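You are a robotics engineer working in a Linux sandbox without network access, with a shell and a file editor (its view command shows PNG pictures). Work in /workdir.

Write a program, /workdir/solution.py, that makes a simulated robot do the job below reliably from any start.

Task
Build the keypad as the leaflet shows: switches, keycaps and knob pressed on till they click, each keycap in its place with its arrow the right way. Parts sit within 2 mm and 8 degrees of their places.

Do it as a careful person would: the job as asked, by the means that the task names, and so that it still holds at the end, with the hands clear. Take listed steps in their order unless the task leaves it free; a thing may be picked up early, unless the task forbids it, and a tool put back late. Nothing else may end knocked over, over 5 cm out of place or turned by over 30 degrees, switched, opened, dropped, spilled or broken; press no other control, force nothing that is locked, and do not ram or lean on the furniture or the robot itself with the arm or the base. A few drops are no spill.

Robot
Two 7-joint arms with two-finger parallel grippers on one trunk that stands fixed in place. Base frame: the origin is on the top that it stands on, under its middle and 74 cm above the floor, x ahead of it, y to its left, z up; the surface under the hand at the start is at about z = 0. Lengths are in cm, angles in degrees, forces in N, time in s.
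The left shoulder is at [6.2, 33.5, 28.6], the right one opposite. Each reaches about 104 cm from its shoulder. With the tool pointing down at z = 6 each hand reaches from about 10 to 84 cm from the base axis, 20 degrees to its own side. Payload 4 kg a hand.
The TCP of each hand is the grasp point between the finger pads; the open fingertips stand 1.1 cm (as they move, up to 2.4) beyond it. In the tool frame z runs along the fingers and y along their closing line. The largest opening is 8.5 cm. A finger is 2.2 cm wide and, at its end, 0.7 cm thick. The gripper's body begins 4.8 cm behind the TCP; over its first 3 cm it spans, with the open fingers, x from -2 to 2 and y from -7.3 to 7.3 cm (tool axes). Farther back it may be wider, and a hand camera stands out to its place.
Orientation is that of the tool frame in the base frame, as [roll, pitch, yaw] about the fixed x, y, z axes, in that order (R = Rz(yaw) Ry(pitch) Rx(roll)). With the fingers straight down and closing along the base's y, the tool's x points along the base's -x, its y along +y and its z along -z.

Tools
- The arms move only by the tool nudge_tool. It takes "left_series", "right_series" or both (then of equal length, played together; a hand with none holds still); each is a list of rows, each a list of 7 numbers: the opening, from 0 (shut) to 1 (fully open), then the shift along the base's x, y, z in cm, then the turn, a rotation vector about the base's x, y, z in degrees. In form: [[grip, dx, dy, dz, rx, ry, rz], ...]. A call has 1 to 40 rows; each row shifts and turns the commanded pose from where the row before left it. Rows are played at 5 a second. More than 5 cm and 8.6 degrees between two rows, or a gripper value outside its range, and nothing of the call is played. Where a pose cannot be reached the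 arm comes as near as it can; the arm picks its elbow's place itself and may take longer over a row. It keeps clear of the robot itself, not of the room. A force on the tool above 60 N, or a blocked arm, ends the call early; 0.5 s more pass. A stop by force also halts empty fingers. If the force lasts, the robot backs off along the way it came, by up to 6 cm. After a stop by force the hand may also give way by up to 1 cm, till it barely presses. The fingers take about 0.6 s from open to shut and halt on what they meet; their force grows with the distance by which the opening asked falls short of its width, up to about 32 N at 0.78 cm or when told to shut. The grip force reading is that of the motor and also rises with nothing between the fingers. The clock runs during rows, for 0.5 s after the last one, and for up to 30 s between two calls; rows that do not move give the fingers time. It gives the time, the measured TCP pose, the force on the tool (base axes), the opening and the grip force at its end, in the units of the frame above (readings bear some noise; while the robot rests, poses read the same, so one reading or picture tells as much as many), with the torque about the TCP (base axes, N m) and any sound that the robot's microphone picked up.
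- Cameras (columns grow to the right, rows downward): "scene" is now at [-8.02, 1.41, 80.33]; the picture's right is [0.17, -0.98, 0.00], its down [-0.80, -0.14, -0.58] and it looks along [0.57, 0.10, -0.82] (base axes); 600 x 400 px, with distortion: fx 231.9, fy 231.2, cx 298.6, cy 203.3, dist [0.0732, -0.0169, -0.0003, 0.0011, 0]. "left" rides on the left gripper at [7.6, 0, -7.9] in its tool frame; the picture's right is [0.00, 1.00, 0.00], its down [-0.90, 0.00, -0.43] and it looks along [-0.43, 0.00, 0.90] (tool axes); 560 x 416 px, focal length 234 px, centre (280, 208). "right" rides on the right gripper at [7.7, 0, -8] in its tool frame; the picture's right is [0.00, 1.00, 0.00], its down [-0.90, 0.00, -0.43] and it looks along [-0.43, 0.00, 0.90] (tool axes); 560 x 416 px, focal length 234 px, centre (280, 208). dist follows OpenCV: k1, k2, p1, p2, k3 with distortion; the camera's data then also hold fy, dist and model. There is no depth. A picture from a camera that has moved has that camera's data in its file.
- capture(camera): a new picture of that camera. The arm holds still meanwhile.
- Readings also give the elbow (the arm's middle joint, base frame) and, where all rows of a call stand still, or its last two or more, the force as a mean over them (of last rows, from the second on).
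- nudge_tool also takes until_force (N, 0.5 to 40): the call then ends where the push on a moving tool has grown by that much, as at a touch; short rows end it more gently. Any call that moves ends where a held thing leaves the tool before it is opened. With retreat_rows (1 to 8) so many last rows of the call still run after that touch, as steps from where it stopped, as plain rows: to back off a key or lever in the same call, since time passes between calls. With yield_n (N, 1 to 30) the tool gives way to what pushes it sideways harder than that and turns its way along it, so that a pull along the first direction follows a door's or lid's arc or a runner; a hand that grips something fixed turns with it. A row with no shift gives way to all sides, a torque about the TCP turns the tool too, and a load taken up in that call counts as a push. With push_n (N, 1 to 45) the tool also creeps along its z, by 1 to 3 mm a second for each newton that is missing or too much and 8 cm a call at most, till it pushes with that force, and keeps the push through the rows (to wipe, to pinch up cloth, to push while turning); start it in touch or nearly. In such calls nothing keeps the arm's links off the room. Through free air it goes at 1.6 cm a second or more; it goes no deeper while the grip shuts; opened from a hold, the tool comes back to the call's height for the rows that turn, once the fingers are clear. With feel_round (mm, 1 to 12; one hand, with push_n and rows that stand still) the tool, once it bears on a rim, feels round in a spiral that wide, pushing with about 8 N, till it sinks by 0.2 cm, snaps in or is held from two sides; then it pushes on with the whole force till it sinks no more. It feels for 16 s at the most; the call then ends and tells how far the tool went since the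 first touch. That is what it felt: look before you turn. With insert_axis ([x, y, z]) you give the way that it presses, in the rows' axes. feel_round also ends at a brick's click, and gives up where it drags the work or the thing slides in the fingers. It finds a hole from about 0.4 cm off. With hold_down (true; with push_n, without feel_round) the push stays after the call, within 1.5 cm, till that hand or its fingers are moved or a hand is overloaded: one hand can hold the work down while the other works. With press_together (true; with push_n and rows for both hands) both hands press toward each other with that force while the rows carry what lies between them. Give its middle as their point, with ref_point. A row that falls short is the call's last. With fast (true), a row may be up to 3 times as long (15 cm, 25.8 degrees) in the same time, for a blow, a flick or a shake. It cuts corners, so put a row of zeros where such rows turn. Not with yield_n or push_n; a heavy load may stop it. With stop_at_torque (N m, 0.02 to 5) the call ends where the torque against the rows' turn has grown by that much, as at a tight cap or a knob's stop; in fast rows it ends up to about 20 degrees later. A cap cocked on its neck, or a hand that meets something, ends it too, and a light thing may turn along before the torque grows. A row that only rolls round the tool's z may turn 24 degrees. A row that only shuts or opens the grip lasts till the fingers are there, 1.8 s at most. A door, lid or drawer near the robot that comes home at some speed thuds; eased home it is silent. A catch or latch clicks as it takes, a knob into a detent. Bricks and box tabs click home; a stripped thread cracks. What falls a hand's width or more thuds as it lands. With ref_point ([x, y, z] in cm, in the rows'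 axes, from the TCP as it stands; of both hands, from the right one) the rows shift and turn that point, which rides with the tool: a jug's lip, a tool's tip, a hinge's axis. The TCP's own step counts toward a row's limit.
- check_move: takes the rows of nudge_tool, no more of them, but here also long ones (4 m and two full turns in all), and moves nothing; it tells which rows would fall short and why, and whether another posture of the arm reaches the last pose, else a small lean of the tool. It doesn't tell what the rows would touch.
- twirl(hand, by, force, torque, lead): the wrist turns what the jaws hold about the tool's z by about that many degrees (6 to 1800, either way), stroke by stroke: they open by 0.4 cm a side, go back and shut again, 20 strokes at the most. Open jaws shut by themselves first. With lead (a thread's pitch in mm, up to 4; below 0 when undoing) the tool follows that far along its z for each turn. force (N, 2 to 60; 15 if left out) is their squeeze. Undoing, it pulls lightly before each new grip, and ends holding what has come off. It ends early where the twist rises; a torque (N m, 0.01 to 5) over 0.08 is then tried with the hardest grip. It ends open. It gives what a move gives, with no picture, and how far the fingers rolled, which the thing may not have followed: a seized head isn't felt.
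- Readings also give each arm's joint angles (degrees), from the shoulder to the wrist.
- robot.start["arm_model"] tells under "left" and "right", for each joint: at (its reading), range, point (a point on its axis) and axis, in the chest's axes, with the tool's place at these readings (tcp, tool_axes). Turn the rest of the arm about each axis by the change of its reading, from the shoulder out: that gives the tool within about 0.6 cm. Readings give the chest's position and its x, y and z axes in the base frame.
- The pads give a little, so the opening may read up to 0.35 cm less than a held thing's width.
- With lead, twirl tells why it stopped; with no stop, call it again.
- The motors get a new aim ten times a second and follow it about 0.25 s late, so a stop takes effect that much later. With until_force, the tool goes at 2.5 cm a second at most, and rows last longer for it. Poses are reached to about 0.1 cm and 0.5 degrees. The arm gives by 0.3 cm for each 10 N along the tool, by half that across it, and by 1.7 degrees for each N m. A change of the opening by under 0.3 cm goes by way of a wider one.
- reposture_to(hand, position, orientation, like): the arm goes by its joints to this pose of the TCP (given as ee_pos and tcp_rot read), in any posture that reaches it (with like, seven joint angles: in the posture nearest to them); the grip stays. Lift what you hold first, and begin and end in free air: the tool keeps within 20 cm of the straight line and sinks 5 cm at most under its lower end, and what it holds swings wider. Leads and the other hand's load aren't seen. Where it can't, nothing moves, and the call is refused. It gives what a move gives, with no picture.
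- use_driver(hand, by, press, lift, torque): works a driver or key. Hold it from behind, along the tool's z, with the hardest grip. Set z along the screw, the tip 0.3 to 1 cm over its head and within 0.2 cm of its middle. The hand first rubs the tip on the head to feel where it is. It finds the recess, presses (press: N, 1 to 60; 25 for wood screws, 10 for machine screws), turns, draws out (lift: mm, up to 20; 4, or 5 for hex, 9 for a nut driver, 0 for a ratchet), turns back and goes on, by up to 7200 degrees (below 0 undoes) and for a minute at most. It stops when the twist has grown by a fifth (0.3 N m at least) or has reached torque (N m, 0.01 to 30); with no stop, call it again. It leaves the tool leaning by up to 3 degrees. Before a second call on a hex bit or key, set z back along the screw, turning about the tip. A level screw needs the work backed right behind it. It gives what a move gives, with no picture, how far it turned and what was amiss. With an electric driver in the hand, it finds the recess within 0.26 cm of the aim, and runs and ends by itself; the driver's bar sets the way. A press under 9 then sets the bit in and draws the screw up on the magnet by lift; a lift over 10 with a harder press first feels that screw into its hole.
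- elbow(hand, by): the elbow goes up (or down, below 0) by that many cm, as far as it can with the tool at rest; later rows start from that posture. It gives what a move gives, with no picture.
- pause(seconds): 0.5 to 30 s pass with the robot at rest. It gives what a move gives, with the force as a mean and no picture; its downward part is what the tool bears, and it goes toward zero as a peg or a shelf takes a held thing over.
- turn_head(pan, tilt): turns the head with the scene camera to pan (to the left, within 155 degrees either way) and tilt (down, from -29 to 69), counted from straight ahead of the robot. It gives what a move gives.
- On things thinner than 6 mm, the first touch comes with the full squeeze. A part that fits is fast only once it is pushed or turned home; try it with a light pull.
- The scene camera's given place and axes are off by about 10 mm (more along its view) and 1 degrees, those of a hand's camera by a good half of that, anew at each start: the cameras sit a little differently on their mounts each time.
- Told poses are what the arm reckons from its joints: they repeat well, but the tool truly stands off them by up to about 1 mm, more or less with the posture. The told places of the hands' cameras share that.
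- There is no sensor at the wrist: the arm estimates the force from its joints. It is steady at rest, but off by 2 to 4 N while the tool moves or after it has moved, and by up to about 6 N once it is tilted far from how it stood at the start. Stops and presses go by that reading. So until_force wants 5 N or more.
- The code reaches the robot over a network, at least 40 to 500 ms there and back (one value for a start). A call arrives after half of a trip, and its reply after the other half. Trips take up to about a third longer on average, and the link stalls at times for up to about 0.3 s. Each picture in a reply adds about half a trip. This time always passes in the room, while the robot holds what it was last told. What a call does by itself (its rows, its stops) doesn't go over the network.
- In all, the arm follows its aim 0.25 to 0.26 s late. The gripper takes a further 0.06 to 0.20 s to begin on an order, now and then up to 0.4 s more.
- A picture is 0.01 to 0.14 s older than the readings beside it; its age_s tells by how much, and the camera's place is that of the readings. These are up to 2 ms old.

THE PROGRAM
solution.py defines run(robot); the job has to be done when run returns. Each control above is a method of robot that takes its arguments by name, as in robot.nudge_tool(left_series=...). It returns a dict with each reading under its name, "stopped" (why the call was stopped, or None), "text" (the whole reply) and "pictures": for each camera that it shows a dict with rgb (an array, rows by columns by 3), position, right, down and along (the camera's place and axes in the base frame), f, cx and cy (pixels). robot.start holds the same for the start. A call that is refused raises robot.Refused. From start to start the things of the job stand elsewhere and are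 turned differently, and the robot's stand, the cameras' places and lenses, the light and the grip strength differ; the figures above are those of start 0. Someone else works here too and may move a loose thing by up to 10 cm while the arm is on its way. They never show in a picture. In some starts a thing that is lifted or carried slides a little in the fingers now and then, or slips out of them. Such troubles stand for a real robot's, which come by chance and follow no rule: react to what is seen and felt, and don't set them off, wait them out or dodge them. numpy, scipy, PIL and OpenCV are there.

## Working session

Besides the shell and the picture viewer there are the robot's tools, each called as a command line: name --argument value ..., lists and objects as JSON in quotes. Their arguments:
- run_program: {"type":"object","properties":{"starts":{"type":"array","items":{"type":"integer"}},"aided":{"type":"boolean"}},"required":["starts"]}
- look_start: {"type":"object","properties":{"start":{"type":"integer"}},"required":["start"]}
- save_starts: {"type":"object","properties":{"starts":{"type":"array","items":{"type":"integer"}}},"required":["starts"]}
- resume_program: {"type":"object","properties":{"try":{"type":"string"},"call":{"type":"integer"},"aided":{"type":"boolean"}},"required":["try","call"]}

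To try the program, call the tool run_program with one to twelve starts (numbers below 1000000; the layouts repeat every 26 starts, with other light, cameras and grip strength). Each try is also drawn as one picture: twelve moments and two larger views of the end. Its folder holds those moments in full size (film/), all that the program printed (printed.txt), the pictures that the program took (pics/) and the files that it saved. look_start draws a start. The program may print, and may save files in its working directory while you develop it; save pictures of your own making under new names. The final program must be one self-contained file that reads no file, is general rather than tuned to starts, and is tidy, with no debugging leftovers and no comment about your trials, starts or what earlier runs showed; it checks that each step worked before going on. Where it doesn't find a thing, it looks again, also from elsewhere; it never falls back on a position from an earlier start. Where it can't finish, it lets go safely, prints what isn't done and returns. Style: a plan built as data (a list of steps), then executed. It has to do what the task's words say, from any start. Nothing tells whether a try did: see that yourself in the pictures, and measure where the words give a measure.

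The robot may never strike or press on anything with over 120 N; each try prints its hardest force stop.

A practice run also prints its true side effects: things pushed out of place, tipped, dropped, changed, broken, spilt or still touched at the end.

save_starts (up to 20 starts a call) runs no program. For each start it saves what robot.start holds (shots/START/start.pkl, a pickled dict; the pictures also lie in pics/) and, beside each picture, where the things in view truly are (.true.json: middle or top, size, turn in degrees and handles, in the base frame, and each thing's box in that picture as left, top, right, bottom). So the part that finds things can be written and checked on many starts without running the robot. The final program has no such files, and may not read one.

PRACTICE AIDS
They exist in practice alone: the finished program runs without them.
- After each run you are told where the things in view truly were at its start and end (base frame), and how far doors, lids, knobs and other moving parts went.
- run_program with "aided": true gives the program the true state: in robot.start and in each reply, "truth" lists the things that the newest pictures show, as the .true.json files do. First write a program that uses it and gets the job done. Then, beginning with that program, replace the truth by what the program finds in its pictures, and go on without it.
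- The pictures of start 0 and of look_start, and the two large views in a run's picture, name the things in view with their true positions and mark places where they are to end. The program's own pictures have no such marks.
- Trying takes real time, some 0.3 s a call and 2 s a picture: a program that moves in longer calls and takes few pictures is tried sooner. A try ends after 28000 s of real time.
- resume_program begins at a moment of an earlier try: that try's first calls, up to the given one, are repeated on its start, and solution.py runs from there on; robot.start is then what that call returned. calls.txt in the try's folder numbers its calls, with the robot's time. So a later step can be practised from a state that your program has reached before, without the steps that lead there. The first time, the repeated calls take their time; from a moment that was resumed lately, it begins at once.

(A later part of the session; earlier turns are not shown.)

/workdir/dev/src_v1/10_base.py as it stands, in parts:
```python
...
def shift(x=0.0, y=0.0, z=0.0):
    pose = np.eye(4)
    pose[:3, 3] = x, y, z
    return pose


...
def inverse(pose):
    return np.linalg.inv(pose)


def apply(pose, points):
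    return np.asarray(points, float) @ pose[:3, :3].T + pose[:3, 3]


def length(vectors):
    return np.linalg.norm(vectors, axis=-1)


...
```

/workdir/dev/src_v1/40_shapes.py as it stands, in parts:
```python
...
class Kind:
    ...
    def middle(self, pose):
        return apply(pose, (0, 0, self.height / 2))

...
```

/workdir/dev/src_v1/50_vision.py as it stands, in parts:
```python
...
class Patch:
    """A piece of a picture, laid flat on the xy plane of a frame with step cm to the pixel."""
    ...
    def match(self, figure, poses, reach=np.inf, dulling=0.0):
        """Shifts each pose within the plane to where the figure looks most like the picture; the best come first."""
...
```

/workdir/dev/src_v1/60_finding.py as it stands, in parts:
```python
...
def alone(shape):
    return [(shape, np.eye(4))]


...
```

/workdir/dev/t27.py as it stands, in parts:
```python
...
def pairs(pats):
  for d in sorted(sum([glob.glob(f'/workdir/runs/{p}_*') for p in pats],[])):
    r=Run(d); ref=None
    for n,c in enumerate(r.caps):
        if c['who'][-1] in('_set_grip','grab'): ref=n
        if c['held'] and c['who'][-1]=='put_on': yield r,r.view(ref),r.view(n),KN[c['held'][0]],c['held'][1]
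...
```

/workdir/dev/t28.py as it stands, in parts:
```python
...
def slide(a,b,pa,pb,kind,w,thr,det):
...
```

```bash
cd /workdir && cat src/80_grasps.py dev/log.py dev/sub.py dev/t28.py dev/stats.py; ls runs | tail -20
```

```text
# ---------------------------------------------------------------- choosing grasps

PLACINGS = lattice(np.linspace(-0.8, 0.8, 9), np.linspace(0.1, 0.9, 17))
HOVER = shift(z=4)
STANDOFF = shift(z=-5.5)
RELEASE = 0.8
MERE_MOVE = 21


@dataclass(eq=False)
class Grasp:
    kind: Kind
    hold: np.ndarray   # the part's pose in the tool frame
    rest: np.ndarray   # its pose over the place that it is taken to
    work: int          # what is left to do after that
    width: float
    opening: float
    cost: float

    @property
    def direct(self):
        return self.work == 0


def slant_of(tool):
    return 1 + tool[2, 2]


def finger_room(tools, openings, boxes):
    """The least gap, for each tool pose, between the fingers and the table or the boxes."""
    balls = np.vstack([finger_balls(opening) for opening in openings])
    centres = balls[:, :3] @ tools[:, :3, :3].transpose(0, 2, 1) + tools[:, None, :3, 3]
    gaps = [box.distance(centres) for box in boxes if box.distance(tools[:, :3, 3]).min() < 7]
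    return (np.min([centres[..., 2], *gaps], 0) - balls[:, 3]).min(1)


def workable(tool):
    """Whether the tool points down enough for the hand and its camera to stay off the table."""
    return tool[2, 2] < -0.4 and abs(tool[2, 1]) < 0.5 and tool[2, 0] > -0.6


def holds_about(frame, width, boxes):
    """For each way to point the fingers at frame and close them along its y: tool poses, openings and costs."""
    for pitch in range(-180, 180, 15):
        tool = frame @ FINGERS_DOWN @ turn("y", pitch) @ shift(z=-tip_reach(width))
        if workable(tool):
            tools = np.array([tool @ shift(aside, 0, depth) for aside, depth in PLACINGS])
            cramped, stuck = (finger_room(tools, (width, width + spare), boxes) < 0.1 for spare in (1.6, 0.6))
            bite = np.minimum(PLACINGS[:, 1], 1.1 - np.abs(PLACINGS[:, 0]))
            costs = (4 * np.maximum(0, 0.6 - bite) + np.abs(PLACINGS[:, 0]) + 1.5 * cramped
                     + 4 * slant_of(tool) + 5 * tool[2, 1] ** 2)
            yield tools, width + np.where(cramped, 0.6, 1.6), np.where(stuck, np.inf, costs)


def sides_of(part):
    """Frames across whose y a part can be held, its width there, and the poses in which it may then be let go.

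    Each of these comes with the work that it leaves: none on the seat, more when it is stood up, turned or just moved.
    """
    kind = part.kind
    for yaw in range(0, 360, 30 if kind is KNOB else 90):
        rests = [(np.eye(4), 0), (np.eye(4), 7)]
        if tilt_of(part.pose) > 110:
            rests += [(kind.resting((0, 0, 0), 0, tilt) @ turn("z", -yaw), 14) for tilt in (92, -92)]
        yield part.pose @ flat(0, 0, yaw, kind.waist), kind.width, rests
    for yaw in range(0, 360, 20):
        frame = flat(*part.middle[:2], yaw, part.middle[2])
        across = kind.corners(inverse(frame) @ part.pose)[:, 1]
        yield frame @ shift(y=(across.min() + across.max()) / 2), np.ptp(across), [(kind.lowered(part.pose), MERE_MOVE)]


def grasps_of(part, boxes):
    """The grasps that leave the fingers room both where the part lies and where it is let go."""
    for frame, width, rests in sides_of(part):
        corners = lattice((-1.1, 1.1), [0], [tip_reach(width)], [1]).T
        for (tools, openings, costs), (rest, work) in itertools.product(holds_about(frame, width, boxes), rests):
            carried = rest @ inverse(part.pose) @ tools
            costs = np.where((carried @ corners)[:, 2].min(1) > (0.14 if work else part.kind.grip - 0.01), costs, np.inf)
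            i, slant = costs.argmin(), slant_of(carried[0])
            if np.isfinite(costs[i]) and workable(carried[0]) and (work or slant < 0.2):
                yield Grasp(part.kind, inverse(tools[i]) @ part.pose, rest, work, width, openings[i],
                            costs[i] + work + slant * (5 if work else 70))


class Planner:
    """Chooses the hand and the grasp for a part, and the place to take it to."""

    def __init__(self, body, scout):
        self.body, self.scout = body, scout
        self.boldness = 0.0

    def whims(self, count):
        return self.scout.chance.uniform(0, self.boldness, count)

    def seats(self, kind, x):
        return np.array([self.scout.case @ flat(x, 0, yaw, kind.seat) for yaw in range(0, 360, max(kind.period, 30))])

    def clearings(self, hand, x):
        """Free places on the table that suit this hand, and a hand that gets to the seat at x."""
        scout, seat = self.scout, apply(self.scout.case, (x, 0, 0))
        points = lattice(range(10, 80, 3), range(-60, 61, 3), [0])
        room = np.min([box.distance(points + UP) for box in scout.boxes()] + [list(map(scout.inland, points))], 0)
        headroom = np.min([box.distance(points + 12 * UP) for box in leaflet_boxes(scout.leaflet, 0) + MAST], 0)
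        stretch = {name: np.maximum(0, np.abs(length(np.vstack([points, seat])[:, :2] - chain.shoulder[:2]) - 48) - 14)
                   for name, chain in self.body.chains.items()}
        onward = np.min([strain[:-1] + strain[-1] for strain in stretch.values()], 0)
        costs = (length(points - seat) / 10 + onward + stretch[hand][:-1] / 2 + np.maximum(0, 7 - room)
                 + np.maximum(0, 16 - headroom) / 2 + self.whims(len(points)) + 100 * (room < 3.5))
        places = []
        for _ in range(5):
            point = points[costs.argmin()]
            costs[length(points - point) < 9] = np.inf
            places += [flat(*point[:2], yaw) for yaw in range(0, 360, 30)]
        return np.array(places)

    def delivery(self, hand, grasp, places, boxes):
        """The best of the places for a grasp: its cost, the part's pose there and the posture over it."""
        poses = places @ grasp.rest
        tools = poses @ inverse(grasp.hold)
        costs, postures = self.body.approaches(hand, tools, HOVER @ tools, boxes)
        costs[finger_room(tools, (grasp.width, grasp.width + RELEASE), boxes) < 0.05] = np.inf
        if grasp.direct:
            costs += length((tools @ CAMERA_MOUNT)[:, :2, 3] - self.scout.case[:2, 3]) / 8
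        else:
            costs += np.linspace(0, 2, len(places))
        i = (costs + self.whims(len(places))).argmin()
        return costs[i], poses[i], postures[i]

    def places(self, hand, grasp, x):
        return self.seats(grasp.kind, x) if grasp.direct else self.clearings(hand, x)

    def choices(self, part, x):
        """Hands, grasps and postures by which a part gets onto its seat at x or nearer to it, the best first."""
        boxes = self.scout.boxes(part)
        grasps = list(grasps_of(part, boxes))
        tools = np.reshape([part.pose @ inverse(grasp.hold) for grasp in grasps], (-1, 4, 4))
        queue = []
        for hand in HANDS if grasps else ():
            costs, postures = self.body.approaches(hand, tools, tools @ STANDOFF, boxes)
            costs += self.whims(len(grasps)) + 0.7 * self.body.parked(hand)
            queue += [(cost + grasp.cost, False, hand, grasp, posture)
                      for cost, grasp, posture in zip(costs, grasps, postures)]
        while queue := sorted((entry for entry in queue if np.isfinite(entry[0])), key=lambda entry: entry[0]):
            cost, complete, hand, grasp, posture = queue.pop(0)
            if complete:
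                yield hand, grasp, posture
            else:
                cost += self.delivery(hand, grasp, self.places(hand, grasp, x), boxes)[0]
                queue.append((cost, True, hand, grasp, posture))

exec(open('/workdir/dev/off.py').read())
KN={k.name:k for k in KINDS}
class Run:
    def __init__(s,d):
        s.d=d if d.startswith('/') else glob.glob(f'/workdir/runs/{d}')[0]; s.caps=pickle.load(open(s.d+'/caps.pkl','rb')); s.start=int(s.d.split('start')[1]); s.body=Body(Fake(s.start))
    def view(s,n):
        c=s.caps[n]; pic=dict(c['picture'],rgb=cv2.imread(f'{s.d}/v{n:03d}.png')[...,::-1].copy()); s.body.reading=c['reading']
        v=View(c['camera'],pic,c['mounts'],s.body.hulls(c['camera'])); v.truth=c['truth']; v.c=c; v.number=n
        v.tool=None if c['camera']=='scene' else s.body.pose(c['camera'])
        return v
    def scout(s,n):
        c=s.caps[n]; s.body.reading=c['reading']; sc=Scout(s.body); sc.mounts=c['mounts']; sc.doubt=0.9
        for k in ('case','tray','leaflet','table'): setattr(sc,k,c[k])
        sc.seated=[(KN[k],x) for k,x in c['seated']]; sc.parts=[Part(KN[k],p,q) for k,p,q in c['parts']]
        return sc
def crop(v,p,r=45,k=2,t=''):
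    u=v.project(p); im=cv2.getRectSubPix(v.rgb,(2*r,2*r),tuple(map(float,np.round(u)+.5))); im=cv2.resize(im,None,fx=k,fy=k,interpolation=cv2.INTER_CUBIC)
    cv2.putText(im,str(t),(2,12),0,0.45,(255,255,0)); return im
def sub(f,a,b):
    f='/workdir/src/'+f if '/' not in f else f
    s=open(f).read(); assert s.count(a)==1,(f,s.count(a),a); open(f,'w').write(s.replace(a,b))
def between(f,a,z,b):
    """replace from a up to (not including) z"""
    f='/workdir/src/'+f if '/' not in f else f
    s=open(f).read(); assert s.count(a)==1,(f,s.count(a),a); i=s.index(a); j=len(s) if z is None else s.index(z,i+1)
    open(f,'w').write(s[:i]+b+s[j:])
exec(open('dev/t27.py').read().split('if __name__')[0])
def slide(a,b,pa,pb,kind,w,thr,det):
    P=[Patch(v,p@shift(z=0.8*kind.height),1.6+0.6*kind.width,0.04,detail=det) for v,p in((a,pa),(b,pb))]
    outl=[o for _,o,_ in P[0].outlines(alone(kind.shape),pa)]
    win=(smooth(P[0].draw(outl,[[255]]*len(outl),[0],1),2)>thr)*P[0].valid
    A,B=[p.sharpen(tones(smooth(p.image,1)).astype(np.float32)*np.float32([w,1,1])) for p in P]
    m=20; T=(A*win)[m:-m,m:-m]; W=win[m:-m,m:-m].astype(np.float32)
    sc=cv2.matchTemplate(B,T,cv2.TM_CCORR)/np.sqrt(np.maximum(cv2.matchTemplate((B**2).sum(2),W,cv2.TM_CCORR),1e-6)*(T**2).sum())
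    _,best,_,cell=cv2.minMaxLoc(sc)
    return (np.array(cell)-m)*0.04,best
R={}; names=[]
for r,a,b,kind,hold in pairs(sys.argv[1:]):
    pa,pb=a.tool@hold,b.tool@hold; tr=[]
    for v,p in((a,pa),(b,pb)):
        c=[x for x in v.truth if kind.name in x['name'] and 'centre' in x]; m=kind.middle(p)
        tr.append(min([np.subtract(x['centre'],m) for x in c],key=length)@v.tool[:3,:3] if c else np.zeros(3))
    names.append((r.start,b.number,kind.name[:5],(tr[1]-tr[0]).round(2)))
    for cfg in itertools.product((0,0.3,1),(40,200),(5,10)):
        d,s=slide(a,b,pa,pb,kind,*cfg); R.setdefault(cfg,[]).append([*(hold[:2,:2]@d),s])
for cfg,a in R.items():
    a=np.array(a); print(cfg,'still',(np.abs(a[:,0])<0.05).sum(),'big y',(np.abs(a[:,1])>0.07).sum(),'score',np.quantile(a[:,2],(0,.05,.5)).round(2))
for i,n in enumerate(names):
    a=np.array([R[c][i] for c in R])
    if np.abs(a[:,:2]).max()>0.07: print(*n,(a[:,0]*100).round().astype(int))
import re,glob,sys,numpy as np
np.set_printoptions(precision=2,suppress=True,linewidth=170)
def vec(s): return [np.array(x.replace(',',' ').split(),float) for x in re.findall(r'\[([-\d\.\s,e]+)\]',s)]
H={};G={};E={}
for f in sorted(sum([glob.glob(f'runs/{p}_*/log.txt') for p in sys.argv[1:]],[])):
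    L=open(f).read().split('\n'); k=None; name=f.split('/')[1]
    for i,l in enumerate(L):
        if 'MOUNT' in l: k='switch' if 'switch' in l else 'cap' if 'keycap' in l else 'knob'; x=float(l.split()[-3]); nh=0
        if ' picked' in l: nh=0
        if ' hold v' in l:
            t=vec(l)[0]; s=vec(L[i+1]); tilt=float(l.split()[-1]); nh+=1
            if nh>1: print('AGAIN',name,k,l[:60])
            if np.abs(t).max()>0.2 or tilt>6: print('SLIDE',name,k,l,L[i+1][10:50])
            elif s: H.setdefault(k,[]).append([*t,*s[0][:2],float(L[i+1].split()[-1])])
        if 'let go' in l:
            p=vec(l)[0]
            if p[2]>1: G.setdefault(k,[]).append(p-(x,0,0))
for n,D in (('hold true xyz, seen xy, score',H),('let go',G)):
    print(n)
    for k,a in D.items():
        a=np.array(a); print(' ',k,len(a),'mean',a.mean(0),'sd',a.std(0),'min',a.min(0),'max',a.max(0))
013_start44
013_start45
013_start46
013_start47
013_start48
013_start49
013_start50
013_start51
014_start33
014_start44
014_start51
015_start33
016_start27
016_start28
016_start29
016_start35
016_start39
016_start45
016_start50
016_start51
```

```bash
cd /workdir && cat dev/t27.py dev/off.py; cat > dev/t29.py <<'EOF'
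exec(open('dev/t27.py').read().split('if __name__')[0])
A=[]
for r,a,b,kind,hold in pairs(sys.argv[1:]):
    ma,mb=[inverse(v.tool)@v.told for v in (a,b)]
    d=inverse(ma)@mb
    # where the tool's tip is in the camera frame
    pa,pb=[apply(inverse(m),(0,0,2)) for m in (ma,mb)]
    A.append([r.start,b.number,*(pb-pa),a.picture.get('age_s',0),b.picture.get('age_s',0)])
A=np.array(A); print(A[np.abs(A[:,2:5]).max(1)>0.04]); print(len(A)); print(b.picture.keys(), b.c['reading'].keys())
EOF
python dev/t29.py 016
```

```text
exec(open('dev/log.py').read())
def pairs(pats):
  for d in sorted(sum([glob.glob(f'/workdir/runs/{p}_*') for p in pats],[])):
    r=Run(d); ref=None
    for n,c in enumerate(r.caps):
        if c['who'][-1] in('_set_grip','grab'): ref=n
        if c['held'] and c['who'][-1]=='put_on': yield r,r.view(ref),r.view(n),KN[c['held'][0]],c['held'][1]
if __name__=='__main__':
    ims=[]
    for r,a,b,kind,hold in pairs(['016']):
        if (r.start,b.number) in((27,54),(27,90),(28,79),(28,40),(28,120),(28,125),(51,109),(35,97),(39,43)) or (kind is KNOB and r.start in(29,45,50)):
            ims+=[crop(v,kind.middle(v.tool@hold),45,2,f'{r.start} v{v.number}') for v in (a,b)]
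    sheet(ims,6)
import glob,pickle,sys,time
for f in sorted(glob.glob('/workdir/src/*.py')): exec(compile(open(f).read(),f,'exec'))
np.set_printoptions(precision=3,suppress=True,linewidth=170)
cv2.setNumThreads(1)
RUNS={int(d.split('start')[1]):d for d in glob.glob('/workdir/runs/01[123]_start*')}
def nomounts(): return {c:np.eye(4) for c in ('left','right','scene')}
BODIES={}
class Fake:
    def __init__(s,n): s.start=pickle.load(open(f'/workdir/shots/{n%26}/start.pkl','rb'))
def body_of(f):
    n=int(f.split('start')[1].split('/')[0])
    if n not in BODIES: BODIES[n]=Body(Fake(n))
    return BODIES[n]
def load(f,mounts):
    r,l=pickle.load(open(f,'rb')); cam=list(r['pictures'])[0]
    b=body_of(f); b.reading=l; v=View(cam,r['pictures'][cam],mounts,b.hulls(cam)); v.tool=None if cam=='scene' else b.pose(cam); v.truth=r.get('truth',[]); v.reading=l; v.file=f
    return v
def views(s,tag,mounts): return [load(f,mounts) for f in sorted(glob.glob(f'{RUNS[s]}/cap*_{tag}.pkl'))]
def thing(v,name): return [x for x in v.truth if name in x['name']]
def tpose(x,z=0): return flat(x['centre'][0],x['centre'][1],x['yaw'],z)
def wrap(a,p=360): return (a+p/2)%p-p/2
def sheet(ims,cols,out='/workdir/dev/g.png',scale=1):
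    h=max(i.shape[0] for i in ims); w=max(i.shape[1] for i in ims)
    ims=[np.pad(np.clip(i,0,255).astype(np.uint8),((0,h-i.shape[0]),(0,w-i.shape[1]),(0,0))) for i in ims]
    while len(ims)%cols: ims.append(ims[0]*0)
    im=np.vstack([np.hstack(ims[i:i+cols]) for i in range(0,len(ims),cols)])
    cv2.imwrite(out,cv2.resize(im[:,:,::-1],None,fx=scale,fy=scale,interpolation=cv2.INTER_CUBIC if scale>1 else cv2.INTER_AREA))
I4=np.eye(4)
import os
if os.path.exists('/workdir/dev/mounts.pkl'): MOUNTS=pickle.load(open('/workdir/dev/mounts.pkl','rb'))
def closeups(tag,name,starts=None):
    """(start, view, truth) with the thing nearest to the aim"""
    for s in starts or sorted(RUNS):
        for v in views(s,tag,MOUNTS[s]):
            c=thing(v,name)
            if not c: continue
            x=min(c,key=lambda x:length(v.project(x['centre'],v.told)-(280,165)))
            if length(v.project(x['centre'],v.told)-(280,165))<12: yield s,v,x
import json
def leaflet_truth(s): return [x for x in json.load(open(f'/workdir/shots/{s%26}/pics/000_scene.true.json'))['things'] if 'leaflet' in x['name']]
[[ 27.     33.     -0.046  -0.045  -0.015   0.085   0.077]
 [ 27.     54.     -0.016   0.252   0.1     0.073   0.077]
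 [ 27.     59.     -0.046   0.259   0.122   0.073   0.091]
 [ 27.     96.     -0.152   0.199   0.075   0.079   0.075]
 [ 27.    102.      0.124  -0.018  -0.008   0.091   0.09 ]
 [ 27.    108.      0.035  -0.051  -0.009   0.094   0.075]
 [ 27.    114.      0.      0.239   0.089   0.085   0.079]
 [ 28.     25.      0.034  -0.003  -0.064   0.027   0.026]
 [ 28.     30.      0.049  -0.053  -0.016   0.054   0.049]
 [ 28.     39.      0.094   0.104   0.067   0.043   0.029]
 [ 28.     40.      0.098   0.133   0.049   0.043   0.023]
 [ 28.     41.      0.101   0.094   0.039   0.043   0.029]
 [ 28.     42.      0.057   0.115   0.063   0.043   0.021]
 [ 28.     79.      0.163  -0.119  -0.109   0.038   0.029]
 [ 28.     90.      0.185   0.005  -0.038   0.021   0.03 ]
 [ 28.     96.      0.073  -0.057  -0.07    0.052   0.031]
 [ 28.    102.      0.189   0.009  -0.002   0.035   0.031]
 [ 28.    108.     -0.12    0.034   0.075   0.047   0.034]
 [ 28.    120.     -0.174  -0.03   -0.028   0.052   0.051]
 [ 28.    125.     -0.115  -0.105  -0.055   0.023   0.039]
 [ 28.    130.     -0.157  -0.108  -0.11    0.025   0.039]
 [ 29.     23.      0.046   0.071   0.029   0.045   0.033]
 [ 29.     33.     -0.004   0.071   0.029   0.037   0.034]
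 [ 29.     43.     -0.024  -0.06    0.039   0.027   0.038]
 [ 29.     49.     -0.056   0.026  -0.001   0.047   0.035]
 [ 29.     60.      0.001  -0.056   0.014   0.033   0.027]
 [ 29.     86.     -0.002   0.016  -0.046   0.045   0.034]
 [ 35.     61.      0.098  -0.148  -0.083   0.023   0.048]
 [ 35.     67.      0.124  -0.075  -0.015   0.044   0.051]
 [ 35.     73.      0.14   -0.045  -0.017   0.037   0.036]
 [ 35.     85.     -0.154   0.056  -0.026   0.048   0.031]
 [ 39.     23.      0.051  -0.045  -0.003   0.033   0.044]
 [ 39.     28.     -0.077   0.07    0.004   0.038   0.046]
 [ 39.     38.     -0.029  -0.126  -0.075   0.038   0.036]
 [ 39.     43.     -0.046   0.088  -0.007   0.037   0.046]
 [ 39.     44.     -0.097   0.072  -0.017   0.037   0.033]
 [ 39.     63.     -0.007   0.04   -0.012   0.031   0.034]
 [ 39.     78.      0.003  -0.007  -0.046   0.026   0.023]
 [ 39.     95.     -0.032  -0.044   0.031   0.047   0.039]
 [ 39.    113.     -0.017  -0.052  -0.034   0.051   0.045]
 [ 45.     23.      0.011  -0.031   0.047   0.112   0.125]
 [ 45.     28.      0.051  -0.02   -0.072   0.114   0.107]
 [ 45.     33.      0.002   0.053  -0.016   0.117   0.124]
 [ 45.     38.      0.072  -0.026   0.033   0.102   0.113]
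 [ 45.     93.      0.022   0.038   0.104   0.116   0.124]
 [ 50.     23.     -0.013  -0.07    0.052   0.036   0.029]
 [ 50.     38.      0.002  -0.006   0.041   0.036   0.026]
 [ 50.     43.      0.047  -0.062   0.062   0.015   0.044]
 [ 50.     48.     -0.005   0.018   0.084   0.026   0.026]
 [ 50.     53.     -0.047   0.036   0.003   0.029   0.027]
 [ 50.     55.      0.043   0.042  -0.011   0.029   0.034]
 [ 50.     63.     -0.006   0.043  -0.001   0.028   0.045]
 [ 50.     91.      0.004  -0.016  -0.044   0.022   0.03 ]
 [ 51.     58.     -0.062   0.163   0.021   0.019   0.037]
 [ 51.     73.     -0.055  -0.08    0.007   0.029   0.027]
 [ 51.     85.      0.095  -0.128  -0.03    0.038   0.033]
 [ 51.     91.      0.105  -0.092   0.034   0.052   0.031]
 [ 51.    103.      0.041  -0.008  -0.032   0.029   0.023]
 [ 51.    109.     -0.041  -0.031   0.062   0.049   0.047]
 [ 51.    119.      0.081   0.025  -0.02    0.031   0.048]]
118
dict_keys(['position', 'right', 'down', 'along', 'f', 'cx', 'cy', 'age_s', 'rgb']) dict_keys(['stopped', 'text', 't', 'left_ee_pos', 'left_tcp_rot', 'left_contact_force', 'left_wrist_torque', 'left_opening', 'left_grasp_force', 'left_joint angles', 'left_elbow', 'right_ee_pos', 'right_tcp_rot', 'right_contact_force', 'right_wrist_torque', 'right_opening', 'right_grasp_force', 'right_joint angles', 'right_elbow', 'chest position', 'chest axes', 'head pan, tilt'])
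```

```bash
cd /workdir && cat > dev/t30.py <<'EOF'
exec(open('dev/t27.py').read().split('if __name__')[0])
exec(open('dev/t28.py').read().split('R={}')[0].split('\n',1)[1])
A=[]
for r,a,b,kind,hold in pairs(sys.argv[1:]):
    b.tool=b.told@inverse(a.told)@a.tool
    pa,pb=a.tool@hold,b.tool@hold; tr=[]
    for v,p in((a,pa),(b,pb)):
        c=[x for x in v.truth if kind.name in x['name'] and 'centre' in x]; m=kind.middle(p)
        tr.append(min([np.subtract(x['centre'],m) for x in c],key=length)@v.tool[:3,:3] if c else np.zeros(3))
    d,s=slide(a,b,pa,pb,kind,0.3,200,10)
    patch = Patch(b, shift(*kind.middle(pb)), 3.6, 0.05, detail=8)
    sc, seen = patch.match(alone(kind.shape), [pb], 0.9, 0.65)[0]
    m=(seen-pb)[:3,3]@b.tool[:3,:3]
    A.append([*(hold[:2,:2]@d),s,*m[:2],sc])
    if np.abs(d).max()>0.05 or length(m)>0.14 or s<0.6 or length(tr[1]-tr[0])>0.15: print(r.start,b.number,kind.name[:5],'true',tr[0].round(2),tr[1].round(2),'ref',(hold[:2,:2]@d).round(2),round(s,2),'model',m.round(2),round(sc,2))
A=np.array(A); print(A.mean(0),A.std(0),A.min(0),A.max(0))
EOF
python dev/t30.py 016
```

```text
27 54 switc true [0.12 0.03 0.  ] [-0.08  0.   -0.01] ref [0. 0.] 0.9 model [0. 0. 0.] 0.44
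27 59 switc true [0.12 0.02 0.  ] [-0.12  0.02 -0.07] ref [-0.04 -0.04] 0.84 model [0. 0. 0.] 0.46
27 71 switc true [ 0.03 -0.01  0.  ] [ 0.03  0.02 -0.01] ref [0.04 0.  ] 0.82 model [0.22 0.03 0.  ] 0.38
27 90 orang true [0.2 0.  0. ] [ 0.28  0.02 -0.02] ref [0. 0.] 0.96 model [ 0.06 -0.13 -0.  ] 0.51
27 96 purpl true [ 0.09 -0.01 -0.02] [-0.12 -0.19 -0.02] ref [0. 0.] 0.85 model [-0.09 -0.13  0.02] 0.51
27 114 knob true [ 0.16 -0.03  0.  ] [-0.14  0.04  0.02] ref [-0.05  0.01] 0.83 model [-0.09  0.03 -0.  ] 0.4
28 30 switc true [-0.09  0.    0.  ] [ 0.05  0.07 -0.09] ref [ 0.   -0.04] 0.82 model [ 0.   -0.05  0.  ] 0.32
28 39 switc true [0.18 0.02 0.  ] [-0.04  0.1   0.04] ref [0.08 0.  ] 0.41 model [0. 0. 0.] 0.39
28 40 switc true [0.18 0.02 0.  ] [ 0.01  0.09 -0.  ] ref [0.04 0.  ] 0.43 model [ 0.05  0.05 -0.  ] 0.37
28 41 switc true [0.18 0.02 0.  ] [-0.04  0.06  0.03] ref [0.04 0.  ] 0.44 model [ 0.05  0.05 -0.  ] 0.39
28 42 switc true [0.18 0.02 0.  ] [-0.03  0.04 -0.  ] ref [0.04 0.  ] 0.44 model [ 0.05  0.   -0.  ] 0.39
28 84 blue  true [-0.03  0.02 -0.  ] [-0.03  0.02  0.01] ref [0. 0.] 0.93 model [ 0.   -0.15  0.  ] 0.38
28 90 green true [ 0.01 -0.   -0.  ] [-0.08  0.15 -0.08] ref [-0.04 -0.  ] 0.84 model [0.  0.1 0. ] 0.42
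28 96 orang true [-0.08  0.04 -0.  ] [ 0.01  0.09 -0.06] ref [0.04 0.  ] 0.9 model [ 0.1  -0.15  0.  ] 0.28
28 102 purpl true [-0.14  0.02 -0.  ] [-0.06  0.17 -0.08] ref [ 0.04 -0.  ] 0.74 model [-0.    0.05 -0.  ] 0.28
28 120 knob true [-0.01  0.02  0.  ] [ 0.07 -0.22 -0.  ] ref [ 0.04 -0.04] 0.7 model [0.   0.05 0.  ] 0.09
28 125 knob true [-0.1   0.01  0.  ] [ 0.06 -0.14 -0.  ] ref [0. 0.] 0.8 model [-0.05  0.15  0.  ] 0.09
28 130 knob true [-0.08  0.02  0.  ] [ 0.14 -0.19  0.03] ref [ 0.04 -0.08] 0.7 model [-0.   -0.29  0.  ] 0.14
29 43 switc true [ 0.15  0.01 -0.  ] [ 0.1   0.02 -0.02] ref [0.04 0.  ] 0.54 model [ 0.07 -0.01  0.  ] 0.55
35 61 blue  true [ 0.01 -0.01 -0.1 ] [ 0.18  0.15 -0.08] ref [0. 0.] 0.89 model [ 0.02  0.05 -0.  ] 0.52
35 67 green true [ 0.12 -0.05 -0.  ] [ 0.11  0.25 -0.01] ref [0. 0.] 0.92 model [ 0.02  0.05 -0.  ] 0.61
35 73 orang true [ 0.17 -0.05 -0.04] [ 0.06  0.25 -0.06] ref [-0.04  0.04] 0.85 model [-0.07  0.09  0.02] 0.43
35 85 teal  true [-0.02  0.06 -0.  ] [ 0.04 -0.25 -0.02] ref [0. 0.] 0.92 model [-0.01 -0.16  0.  ] 0.49
39 23 switc true [-0.06 -0.1  -0.  ] [-0.06 -0.03 -0.03] ref [-0.08 -0.04] 0.81 model [0.03 0.04 0.  ] 0.41
39 33 switc true [ 0.18  0.06 -0.  ] [ 0.08 -0.07 -0.1 ] ref [0. 0.] 0.91 model [ 0.04 -0.03 -0.  ] 0.48
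39 38 switc true [ 0.09  0.02 -0.02] [ 0.21  0.01 -0.12] ref [0. 0.] 0.95 model [-0.    0.07 -0.  ] 0.6
39 72 blue  true [0.15 0.04 0.  ] [ 0.03 -0.07 -0.01] ref [0. 0.] 0.78 model [-0.07 -0.07 -0.  ] 0.45
45 28 switc true [-0.09  0.02 -0.  ] [ 0.05 -0.1  -0.03] ref [0.04 0.04] 0.88 model [0. 0. 0.] 0.51
45 33 switc true [ 0.01  0.06 -0.  ] [ 0.03 -0.08 -0.07] ref [ 0.04 -0.  ] 0.93 model [-0.04 -0.03  0.  ] 0.5
45 54 switc true [ 0.17 -0.14 -0.  ] [0.08 0.09 0.01] ref [-0.04 -0.  ] 0.92 model [ 0.11 -0.04 -0.  ] 0.35
45 59 blue  true [-0.01  0.14  0.  ] [ 0.03 -0.07 -0.01] ref [0.04 0.04] 0.88 model [0. 0. 0.] 0.43
45 71 orang true [ 0.14 -0.13 -0.04] [0.08 0.12 0.02] ref [ 0.   -0.04] 0.93 model [ 0.07 -0.07 -0.02] 0.36
45 81 purpl true [-0.02 -0.08  0.  ] [-0.06  0.07  0.02] ref [ 0.   -0.04] 0.84 model [-0.04 -0.04  0.  ] 0.38
45 93 red k true [ 0.    0.05 -0.1 ] [-0.08  0.13 -0.08] ref [-0.04  0.  ] 0.93 model [-0.14  0.   -0.  ] 0.33
50 38 switc true [ 0.01 -0.08  0.  ] [ 0.05 -0.04 -0.  ] ref [ 0.04 -0.  ] 0.46 model [ 0.07 -0.    0.  ] 0.42
50 97 knob true [-0.06  0.01 -0.  ] [-0.01  0.   -0.02] ref [ 0.   -0.04] 0.49 model [-0.   -0.07  0.  ] 0.29
51 58 switc true [ 0.02  0.07 -0.  ] [-0.05 -0.03 -0.09] ref [0. 0.] 0.86 model [-0.08 -0.13 -0.  ] 0.63
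51 68 switc true [0.09 0.01 0.  ] [ 0.06  0.05 -0.03] ref [0.08 0.  ] 0.59 model [0.03 0.04 0.  ] 0.57
51 85 orang true [-0.02 -0.01 -0.  ] [ 0.2   0.11 -0.04] ref [0. 0.] 0.88 model [-0.1   0.12  0.  ] 0.31
51 91 purpl true [-0.06 -0.   -0.  ] [ 0.13  0.12 -0.  ] ref [0. 0.] 0.83 model [-0.06  0.1   0.  ] 0.33
51 103 red k true [0.19 0.01 0.  ] [ 0.04  0.03 -0.02] ref [0.04 0.04] 0.91 model [0.09 0.06 0.  ] 0.41
51 109 knob true [-0.07 -0.09  0.  ] [-0.07 -0.02  0.  ] ref [ 0.   -0.04] 0.7 model [-0.86  0.23  0.01] 0.13
51 114 knob true [0.07 0.01 0.  ] [ 0.02 -0.02  0.03] ref [0.03 0.02] 0.44 model [-0.8   0.32 -0.  ] 0.12
51 119 knob true [ 0.06 -0.02 -0.  ] [-0.   -0.01  0.  ] ref [0.05 0.01] 0.43 model [ 0.03  0.04 -0.  ] 0.12
[ 0.006 -0.004  0.837 -0.01   0.     0.447] [0.029 0.019 0.133 0.118 0.072 0.127] [-0.08  -0.08   0.411 -0.856 -0.292  0.089] [0.08  0.04  0.985 0.222 0.32  0.687]
```

```bash
cd /workdir && diff -r src dev/src_v1 && echo same; grep -n -B6 -A6 "found no way" runs/016_start{28,29,39,51}/log.txt | cut -c1-210 | head -120
```

```text
same
runs/016_start28/log.txt-65-[430 c210]   feel [ -0.82 -11.55   1.2 ] y-177.3 t93.0 F[-1.0, 0.9, 2.4]
runs/016_start28/log.txt-66-[434 c214]   felt None [ -0.8  -11.56   0.81] y-175.9 t92.9 F[-1.6, -0.1, 4.6] []
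runs/016_start28/log.txt-67-[434 c214]   let go [ -0.8  -11.56   0.81] y-175.9 t92.9 F[-1.6, -0.1, 4.6]
runs/016_start28/log.txt-68-[448 c221]  inspect v48 [46.04 -6.01  0.75] ['switch [46.12 -5.94  0.77] y-178 t93 s0.95 true-est [-0.12 -0.16  0.03] yaw 93.0 tilt 92']
runs/016_start28/log.txt-69-[471 c232]   pinpoint v49 pick [0.13 0.07 0.11] switch [46.   -6.08  0.77] y-177 t93 s0.70 true-est [ 0.   -0.02  0.03] yaw 93.0 tilt 92
runs/016_start28/log.txt-70-[479 c239]   picked right work 7 tilt 33 60 op 1.55 [-0.16 -0.    2.46]
runs/016_start28/log.txt:71:[481 c240]   ! call reposture_to was refused: it found no way there; nothing moved
runs/016_start28/log.txt:72:[481 c240]   ! mount reposture_to was refused: it found no way there; nothing moved
runs/016_start28/log.txt-73-[481 c240] RECOVER True
runs/016_start28/log.txt-74-[486 c244]   feel [ -0.76 -11.57   1.2 ] y-170.1 t93.5 F[1.3, 2.1, 0.0]
runs/016_start28/log.txt-75-[490 c248]   felt None [ -0.8  -11.56   0.83] y-171.6 t93.6 F[-0.4, 1.0, 4.1] []
runs/016_start28/log.txt-76-[490 c248]   let go [ -0.8  -11.56   0.83] y-171.6 t93.6 F[-0.4, 1.0, 4.1]
runs/016_start28/log.txt-77-[495 c252] MOUNT switch -1.1500000000000004 cpu 75
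runs/016_start28/log.txt-78-[508 c256]  inspect v52 [46.04 -6.    0.77] ['switch [46.07 -6.03  0.77] y-179 t93 s0.91 true-est [0.03 0.03 0.03] yaw 93.0 tilt 92']
runs/016_start28/log.txt-79-[525 c260]   pinpoint v53 pick [-0.03  0.    0.  ] switch [46.07 -6.    0.77] y-177 t93 s0.76 true-est [0.03 0.   0.03] yaw 93.0 tilt 92
runs/016_start28/log.txt-80-[534 c267]   picked right work 7 tilt 33 60 op 1.55 [-0.19  0.    2.37]
runs/016_start28/log.txt:81:[535 c268]   ! call reposture_to was refused: it found no way there; nothing moved
runs/016_start28/log.txt:82:[535 c268]   ! mount reposture_to was refused: it found no way there; nothing moved
runs/016_start28/log.txt-83-[535 c268] RECOVER True
runs/016_start28/log.txt-84-[542 c272]   feel [ -9.88 -11.47   1.07] y-178.3 t92.7 F[-1.0, 2.6, -0.3]
runs/016_start28/log.txt-85-[544 c275]   felt None [ -9.84 -11.47   0.81] y-178.3 t92.8 F[-0.3, 0.6, 1.8] []
runs/016_start28/log.txt-86-[544 c275]   let go [ -9.84 -11.47   0.81] y-178.3 t92.8 F[-0.3, 0.6, 1.8]
runs/016_start28/log.txt-87-[549 c279] MOUNT switch -1.1500000000000004 cpu 82
runs/016_start28/log.txt-88-[561 c283]  inspect v56 [37.   -5.99  0.76] ['switch [37.03 -6.    0.77] y-178 t93 s0.79 true-est [-0.03 -0.    0.03] yaw 92.0 tilt 92']
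--
runs/016_start29/log.txt-161-[1041 c495]     nudge_tool stopped None heard snap
runs/016_start29/log.txt-162-[1041 c495]   felt None [ 3.86 -0.04  3.8 ] y179.9 t179.6 F[0.8, 0.1, 4.6] ['snap']
runs/016_start29/log.txt-163-[1044 c497] MOUNT knob 8.04 cpu 97
runs/016_start29/log.txt-164-[1058 c501]  inspect v95 [ 69.26 -16.99   0.9 ] ['knob [ 69.23 -16.99   0.9 ] y180 t180 s0.91 true-est [-0.03 -0.01 -0.  ] yaw -122.0 tilt 0']
runs/016_start29/log.txt-165-[1073 c507]   pinpoint v96 pick [-0.02  0.09 -0.06] knob [ 69.15 -16.92   0.9 ] y180 t180 s0.87 true-est [ 0.05 -0.08 -0.  ] yaw -122.0 tilt 0
runs/016_start29/log.txt-166-[1083 c514]   picked right work 14 tilt 60 120 op 2.81 [-0.35  0.    1.97]
runs/016_start29/log.txt:167:[1085 c515]   ! call reposture_to was refused: it found no way there; nothing moved
runs/016_start29/log.txt:168:[1085 c515]   ! mount reposture_to was refused: it found no way there; nothing moved
runs/016_start29/log.txt-169-[1085 c515] RECOVER True
runs/016_start29/log.txt-170-[1091 c519]   feel [  3.14 -10.48   2.12] y54.6 t180.0 F[2.2, 2.7, 3.4]
runs/016_start29/log.txt-171-[1095 c523]   felt None [  3.14 -10.49   1.82] y54.6 t179.9 F[0.9, 2.9, 5.4] []
runs/016_start29/log.txt-172-[1095 c523]   let go [  3.14 -10.49   1.82] y54.6 t179.9 F[0.9, 2.9, 5.4]
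runs/016_start29/log.txt-173-[1100 c526] MOUNT knob 8.04 cpu 100
runs/016_start29/log.txt-174-[1124 c532]  inspect v99 [ 61.02 -12.     0.92] ['knob [ 61.14 -12.05   0.9 ] y0 t0 s0.93 true-est [-0.04 -0.05  0.  ] yaw -121.0 tilt 0']
--
runs/016_start39/log.txt-72-[530 c248]   feel [ 3.27 11.81  1.08] y23.7 t92.5 F[0.3, -0.5, 0.9]
runs/016_start39/log.txt-73-[533 c252]   felt None [ 3.24 11.79  0.76] y24.0 t92.6 F[0.2, 0.8, 4.0] []
runs/016_start39/log.txt-74-[533 c252]   let go [ 3.24 11.79  0.76] y24.0 t92.6 F[0.2, 0.8, 4.0]
runs/016_start39/log.txt-75-[545 c259]  inspect v52 [ 60.95 -21.05   0.71] ['switch [ 61.02 -20.94   0.77] y-21 t93 s0.95 true-est [0.08 0.04 0.03] yaw -110.0 tilt 92']
runs/016_start39/log.txt-76-[559 c265]   pinpoint v53 pick [ 0.06  0.01 -0.  ] switch [ 60.99 -21.     0.77] y-20 t93 s0.92 true-est [0.11 0.1  0.03] yaw -110.0 tilt 92
runs/016_start39/log.txt-77-[568 c272]   picked right work 7 tilt 63 30 op 1.56 [-0.27 -0.    2.38]
runs/016_start39/log.txt:78:[570 c273]   ! call reposture_to was refused: it found no way there; nothing moved
runs/016_start39/log.txt:79:[570 c273]   ! mount reposture_to was refused: it found no way there; nothing moved
runs/016_start39/log.txt-80-[570 c273] RECOVER True
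runs/016_start39/log.txt-81-[578 c278]   feel [ -3.78 -11.75   1.14] y-3.1 t93.0 F[1.4, 1.9, 0.9]
runs/016_start39/log.txt-82-[580 c281]   felt None [ -3.79 -11.75   0.91] y-3.2 t93.1 F[0.2, 0.1, 3.9] []
runs/016_start39/log.txt-83-[580 c281]   let go [ -3.79 -11.75   0.91] y-3.2 t93.1 F[0.2, 0.1, 3.9]
runs/016_start39/log.txt-84-[585 c285] MOUNT switch 3.8499999999999996 cpu 81
runs/016_start39/log.txt-85-[601 c291]  inspect v56 [ 40.   -32.98   0.86] ['switch [ 39.97 -32.92   0.77] y-50 t93 s0.95 true-est [0.13 0.02 0.03] yaw -140.0 tilt 92']
--
runs/016_start51/log.txt-50-[393 c176]   feel [-13.81 -13.97   1.1 ] y3.8 t93.0 F[0.8, 1.3, 1.4]
runs/016_start51/log.txt-51-[396 c180]   felt None [-13.82 -13.96   0.79] y3.7 t93.0 F[-0.3, 0.6, 3.7] []
runs/016_start51/log.txt-52-[396 c180]   let go [-13.82 -13.96   0.79] y3.7 t93.0 F[-0.3, 0.6, 3.7]
runs/016_start51/log.txt-53-[408 c187]  inspect v43 [43.03 -8.97  0.73] ['switch [43.04 -8.96  0.77] y-42 t93 s0.93 true-est [0.06 0.06 0.03] yaw 48.0 tilt 92']
runs/016_start51/log.txt-54-[416 c191]   pinpoint v44 pick [-0.    0.01  0.02] switch [43.05 -8.97  0.77] y-42 t93 s0.89 true-est [0.05 0.07 0.03] yaw 48.0 tilt 92
runs/016_start51/log.txt-55-[424 c198]   picked right work 7 tilt 33 60 op 1.56 [-0.17  0.    2.39]
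runs/016_start51/log.txt:56:[424 c198]   ! call reposture_to was refused: it found no way there; nothing moved
runs/016_start51/log.txt:57:[424 c198]   ! mount reposture_to was refused: it found no way there; nothing moved
runs/016_start51/log.txt-58-[424 c198] RECOVER True
runs/016_start51/log.txt-59-[435 c204]   feel [-14.55  -9.09   1.15] y140.5 t92.9 F[-3.1, -0.1, 1.1]
runs/016_start51/log.txt-60-[438 c207]   felt None [-14.54  -9.09   0.82] y140.5 t93.0 F[-4.1, 0.1, 5.8] []
runs/016_start51/log.txt-61-[438 c207]   let go [-14.54  -9.09   0.82] y140.5 t93.0 F[-4.1, 0.1, 5.8]
runs/016_start51/log.txt-62-[443 c211] MOUNT switch -1.1500000000000004 cpu 94
runs/016_start51/log.txt-63-[457 c215]  inspect v47 [46.02 -6.    0.76] ['switch [45.99 -6.07  0.77] y108 t93 s0.94 true-est [ 0.01 -0.03  0.03] yaw -162.0 tilt 92']
runs/016_start51/log.txt-64-[469 c219]   pinpoint v48 pick [-0.  0.  0.] switch [46.   -6.06  0.77] y108 t93 s0.93 true-est [ 0.   -0.04  0.03] yaw -162.0 tilt 92
runs/016_start51/log.txt-65-[477 c226]   picked right work 7 tilt 33 60 op 1.56 [-0.16  0.    2.34]
runs/016_start51/log.txt:66:[477 c226]   ! call reposture_to was refused: it found no way there; nothing moved
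runs/016_start51/log.txt:67:[477 c226]   ! mount reposture_to was refused: it found no way there; nothing moved
runs/016_start51/log.txt-68-[477 c226] RECOVER True
runs/016_start51/log.txt-69-[488 c232]   feel [-6.89 -8.24  1.13] y77.6 t92.9 F[-2.4, 0.1, 1.5]
runs/016_start51/log.txt-70-[491 c236]   felt None [-6.9  -8.22  0.83] y77.7 t93.0 F[-1.3, -0.3, 3.3] []
runs/016_start51/log.txt-71-[491 c236]   let go [-6.9  -8.22  0.83] y77.7 t93.0 F[-1.3, -0.3, 3.3]
runs/016_start51/log.txt-72-[496 c240] MOUNT switch -1.1500000000000004 cpu 99
runs/016_start51/log.txt-73-[508 c244]  inspect v51 [52.04 -8.99  0.77] ['switch [52.01 -9.01  0.77] y47 t93 s0.97 true-est [-0.01  0.01  0.03] yaw 138.0 tilt 92']
```

```bash
cd /workdir && sed -n 1,14p runs/016_start27/log.txt | cut -c1-200; grep -n -A32 "MOUNT blue" runs/016_start50/log.txt | cut -c1-200; grep -n -B4 -A26 "hold v39" runs/016_start28/log.txt | cut -c1-200
```

```text
[27 c12] survey v4 [19.8 10.5] 0 cpu 9
[74 c24] find_case v9 [22.82  6.99] 0 cpu 15
[74 c24]   ! calibrate the views of the case do not agree
[74 c24] RECOVER False
[101 c34] calibrate v14 [27.51  6.42] 0 cpu 19
[152 c50] calibrate v19 [27.61  6.33] 0 cpu 23
[176 c59] overlook v22 [27.61  6.33] 57 cpu 24
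[184 c63] measure v23 [27.61  6.33] 57 cpu 25
[184 c63] MOUNT switch -8.65 cpu 25
[204 c67]  inspect v25 [22.73 40.08  1.  ] ['switch [20.65 40.08  1.8 ] y-0 t0 s0.88 true-est [ 0.05 -0.08 -0.  ] yaw -90.0 tilt 0']
[249 c79]   pinpoint v26 pick [0.08 0.11 0.02] switch [20.72 39.97  1.8 ] y1 t0 s0.94 true-est [-0.02  0.03 -0.  ] yaw -90.0 tilt 0
[261 c86]   picked right work 0 tilt 15 15 op 1.51 [-0.84  0.    2.58]
[277 c91]   hold v28 true [ 0.05  0.03 -0.06] tilt 1
[277 c91]   slid [0. 0. 0.] 0.6866130828857422
72:[467 c216] MOUNT blue keycap -8.65 cpu 65
73-[480 c221]  inspect v50 [18.75 20.25  1.  ] ['blue k [18.56 20.33  0.6 ] y-58 t0 s0.97 true-est [0.04 0.07 0.  ] yaw -57.0 tilt 0']
74-[492 c225]   pinpoint v51 pick [-0.02  0.02  0.01] blue k [18.56 20.36  0.6 ] y-57 t0 s0.96 true-est [0.04 0.04 0.  ] yaw -57.0 tilt 0
75-[502 c232]   picked right work 0 tilt 0 1 op 1.97 [0.02 0.   2.09]
76-[507 c235]   hold v53 true [0.02 0.16 0.01] tilt 0
77-[507 c235]   slid [ 0.07  0.07 -0.  ] 0.5465517640113831
78-[507 c235]   case False [51.53  1.11  0.  ] -136.99 [([51.5, 1.1, 1.9], -137.0)]
79-[514 c237] find_case v54 [51.51  1.05] 69 cpu 72
80-[522 c239]   hold v55 true [ 0.03  0.05 -0.  ] tilt 0
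81-[522 c239]   slid [ 0.07 -0.07  0.  ] 0.5418514609336853
82-[522 c239]   case False [51.51  1.05  0.  ] -136.99 [([51.5, 1.1, 1.9], -137.0)]
83-[527 c241] find_case v56 [51.51  1.06] 69 cpu 74
84-[534 c243]   hold v57 true [-0.02  0.04  0.02] tilt 0
85-[534 c243]   slid [0. 0. 0.] 0.5336902737617493
86-[534 c243]   case True [51.57  1.06  0.  ] -137.0 [([51.5, 1.1, 1.9], -137.0)]
87-[542 c248]   let go [-8.58 -0.01  2.79] y0.1 t0.4 F[1.0, 4.0, 1.8]
88-[546 c252]   case True [51.55  1.07  0.  ] -137.04 [([51.5, 1.1, 1.9], -137.0)]
89-[546 c252]   pinpoint v58 secure [0.01 0.04 0.02] blue k [57.91  7.    3.2 ] y-137 t0 s0.92 true-est [-0.11 -0.    0.1 ] yaw -137.0 tilt 0
90-[552 c255]   feel [-8.67 -0.02  4.4 ] y0.5 t179.6 F[-1.0, 2.5, -0.3]
91-[554 c257]     nudge_tool stopped None heard snap
92-[554 c257]   felt None [-8.66 -0.01  3.79] y0.4 t179.5 F[-0.4, 2.5, 2.5] ['snap']
93-[558 c259] MOUNT green keycap -6.15 cpu 75
94-[570 c264]  inspect v60 [33.25 19.75  1.  ] ['green  [33.51 19.7   0.6 ] y158 t0 s0.97 true-est [-0.01  0.    0.  ] yaw 158.0 tilt 0']
95-[581 c268]   pinpoint v61 pick [0.01 0.03 0.01] green  [33.54 19.69  0.6 ] y158 t0 s0.95 true-est [-0.04  0.01  0.  ] yaw 158.0 tilt 0
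96-[591 c275]   picked right work 0 tilt 0 0 op 1.97 [ 0.03 -0.    2.07]
97-[606 c278]   hold v63 true [-0.01  0.03  0.01] tilt 0
98-[606 c278]   slid [ 0.07 -0.    0.  ] 0.5959604978561401
99-[606 c278]   case True [51.55  1.08  0.  ] -137.09 [([51.5, 1.1, 1.9], -137.0)]
100-[614 c283]   let go [-6.17 -0.    2.8 ] y0.1 t0.1 F[-1.1, 2.0, 0.7]
101-[618 c287]   case True [51.54  1.09  0.  ] -137.04 [([51.5, 1.1, 1.9], -137.0)]
102-[618 c287]   pinpoint v64 secure [-0.    0.03  0.02] green  [56.07  5.3   3.2 ] y-138 t0 s0.90 true-est [-0.07  0.    0.1 ] yaw -138.0 tilt 0
103-[624 c290]   feel [-6.22  0.03  4.4 ] y-0.8 t179.7 F[-0.6, 2.3, 0.5]
104-[627 c292]     nudge_tool stopped None heard snap
35-[310 c137]   let go [ -2.85 -11.43  -0.01] y-0.2 t0.3 F[-0.8, -1.1, 3.5]
36-[330 c144]  inspect v36 [42.98 -5.96  0.99] ['switch [43.11 -5.94  1.  ] y0 t0 s0.95 true-est [-0.11 -0.06  0.  ] yaw -179.0 tilt 0']
37-[335 c148]   pinpoint v37 pick [-0.01  0.02  0.01] switch [43.12 -5.92  1.  ] y-0 t0 s0.78 true-est [-0.12 -0.08  0.  ] yaw -179.0 tilt 0
38-[344 c155]   picked left work 0 tilt 0 0 op 1.55 [-0.01  0.    2.36]
39:[349 c157]   hold v39 true [0.08 0.01 0.02] tilt 1
40-[349 c157]   slid [ 0.15 -0.1   0.  ] 0.4087602496147156
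41-[349 c157]   case True [45.77  5.52  0.  ] 0.38 [([45.7, 5.4, 1.9], 0.0)]
42-[353 c160]   feel [-3.6  -0.05  2.15] y90.4 t0.4 F[-0.9, 0.3, 1.9]
43-[356 c163]   felt None [-3.5  -0.15  1.81] y90.4 t0.7 F[-0.9, 0.3, 11.5] []
44-[358 c165]   hold v40 true [ 0.15 -0.01  0.01] tilt 1
45-[358 c165]   slid [ 0.2 -0.1  0. ] 0.38385075330734253
46-[358 c165]   case True [45.77  5.5   0.  ] 0.31 [([45.7, 5.4, 1.9], 0.0)]
47-[362 c168]   feel [-3.65  0.08  2.16] y90.0 t0.2 F[-1.7, 0.0, 2.0]
48-[365 c171]   felt None [-3.55 -0.04  1.82] y90.0 t0.1 F[-2.1, 0.6, 13.1] []
49-[366 c173]   hold v41 true [ 0.06 -0.04  0.03] tilt 1
50-[366 c173]   slid [ 0.15 -0.1  -0.  ] 0.4039266109466553
51-[366 c173]   case True [45.75  5.51  0.  ] 0.34 [([45.7, 5.4, 1.9], 0.0)]
52-[370 c176]   feel [-3.48 -0.01  2.16] y90.0 t0.1 F[-0.7, 0.1, 1.9]
53-[374 c179]   felt None [-3.4  -0.11  1.82] y90.0 t0.2 F[0.0, 0.1, 12.1] []
54-[375 c181]   hold v42 true [ 0.11 -0.02 -0.01] tilt 1
55-[375 c181]   slid [ 0.15 -0.05  0.  ] 0.4132653474807739
56-[375 c181]   case True [45.78  5.5   0.  ] 0.33 [([45.7, 5.4, 1.9], 0.0)]
57-[379 c184]   feel [-3.78  0.08  2.1 ] y90.0 t0.1 F[-1.2, -1.0, 3.3]
58-[383 c187]     nudge_tool stopped None heard snap
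59-[383 c187]   felt None [-3.83 -0.05  1.4 ] y90.0 t0.4 F[-3.1, -1.4, 9.3] ['snap']
60-[383 c187]   let go [-3.83 -0.05  1.4 ] y90.0 t0.4 F[-3.1, -1.4, 9.3]
61-[387 c190] MOUNT switch -1.1500000000000004 cpu 63
62-[400 c195]  inspect v44 [ 17.57 -14.65   1.  ] ['switch [ 17.   -14.69   0.77] y-177 t93 s0.85 true-est [-0.1  -0.01  0.03] yaw 93.0 tilt 92']
63-[416 c199]   pinpoint v45 pick [-0.01 -0.   -0.  ] switch [ 17.01 -14.68   0.77] y-176 t93 s0.71 true-est [-0.11 -0.02  0.03] yaw 93.0 tilt 92
64-[424 c206]   picked left work 21 tilt 0 93 op 1.81 [0.38 0.   1.74]
65-[430 c210]   feel [ -0.82 -11.55   1.2 ] y-177.3 t93.0 F[-1.0, 0.9, 2.4]
```

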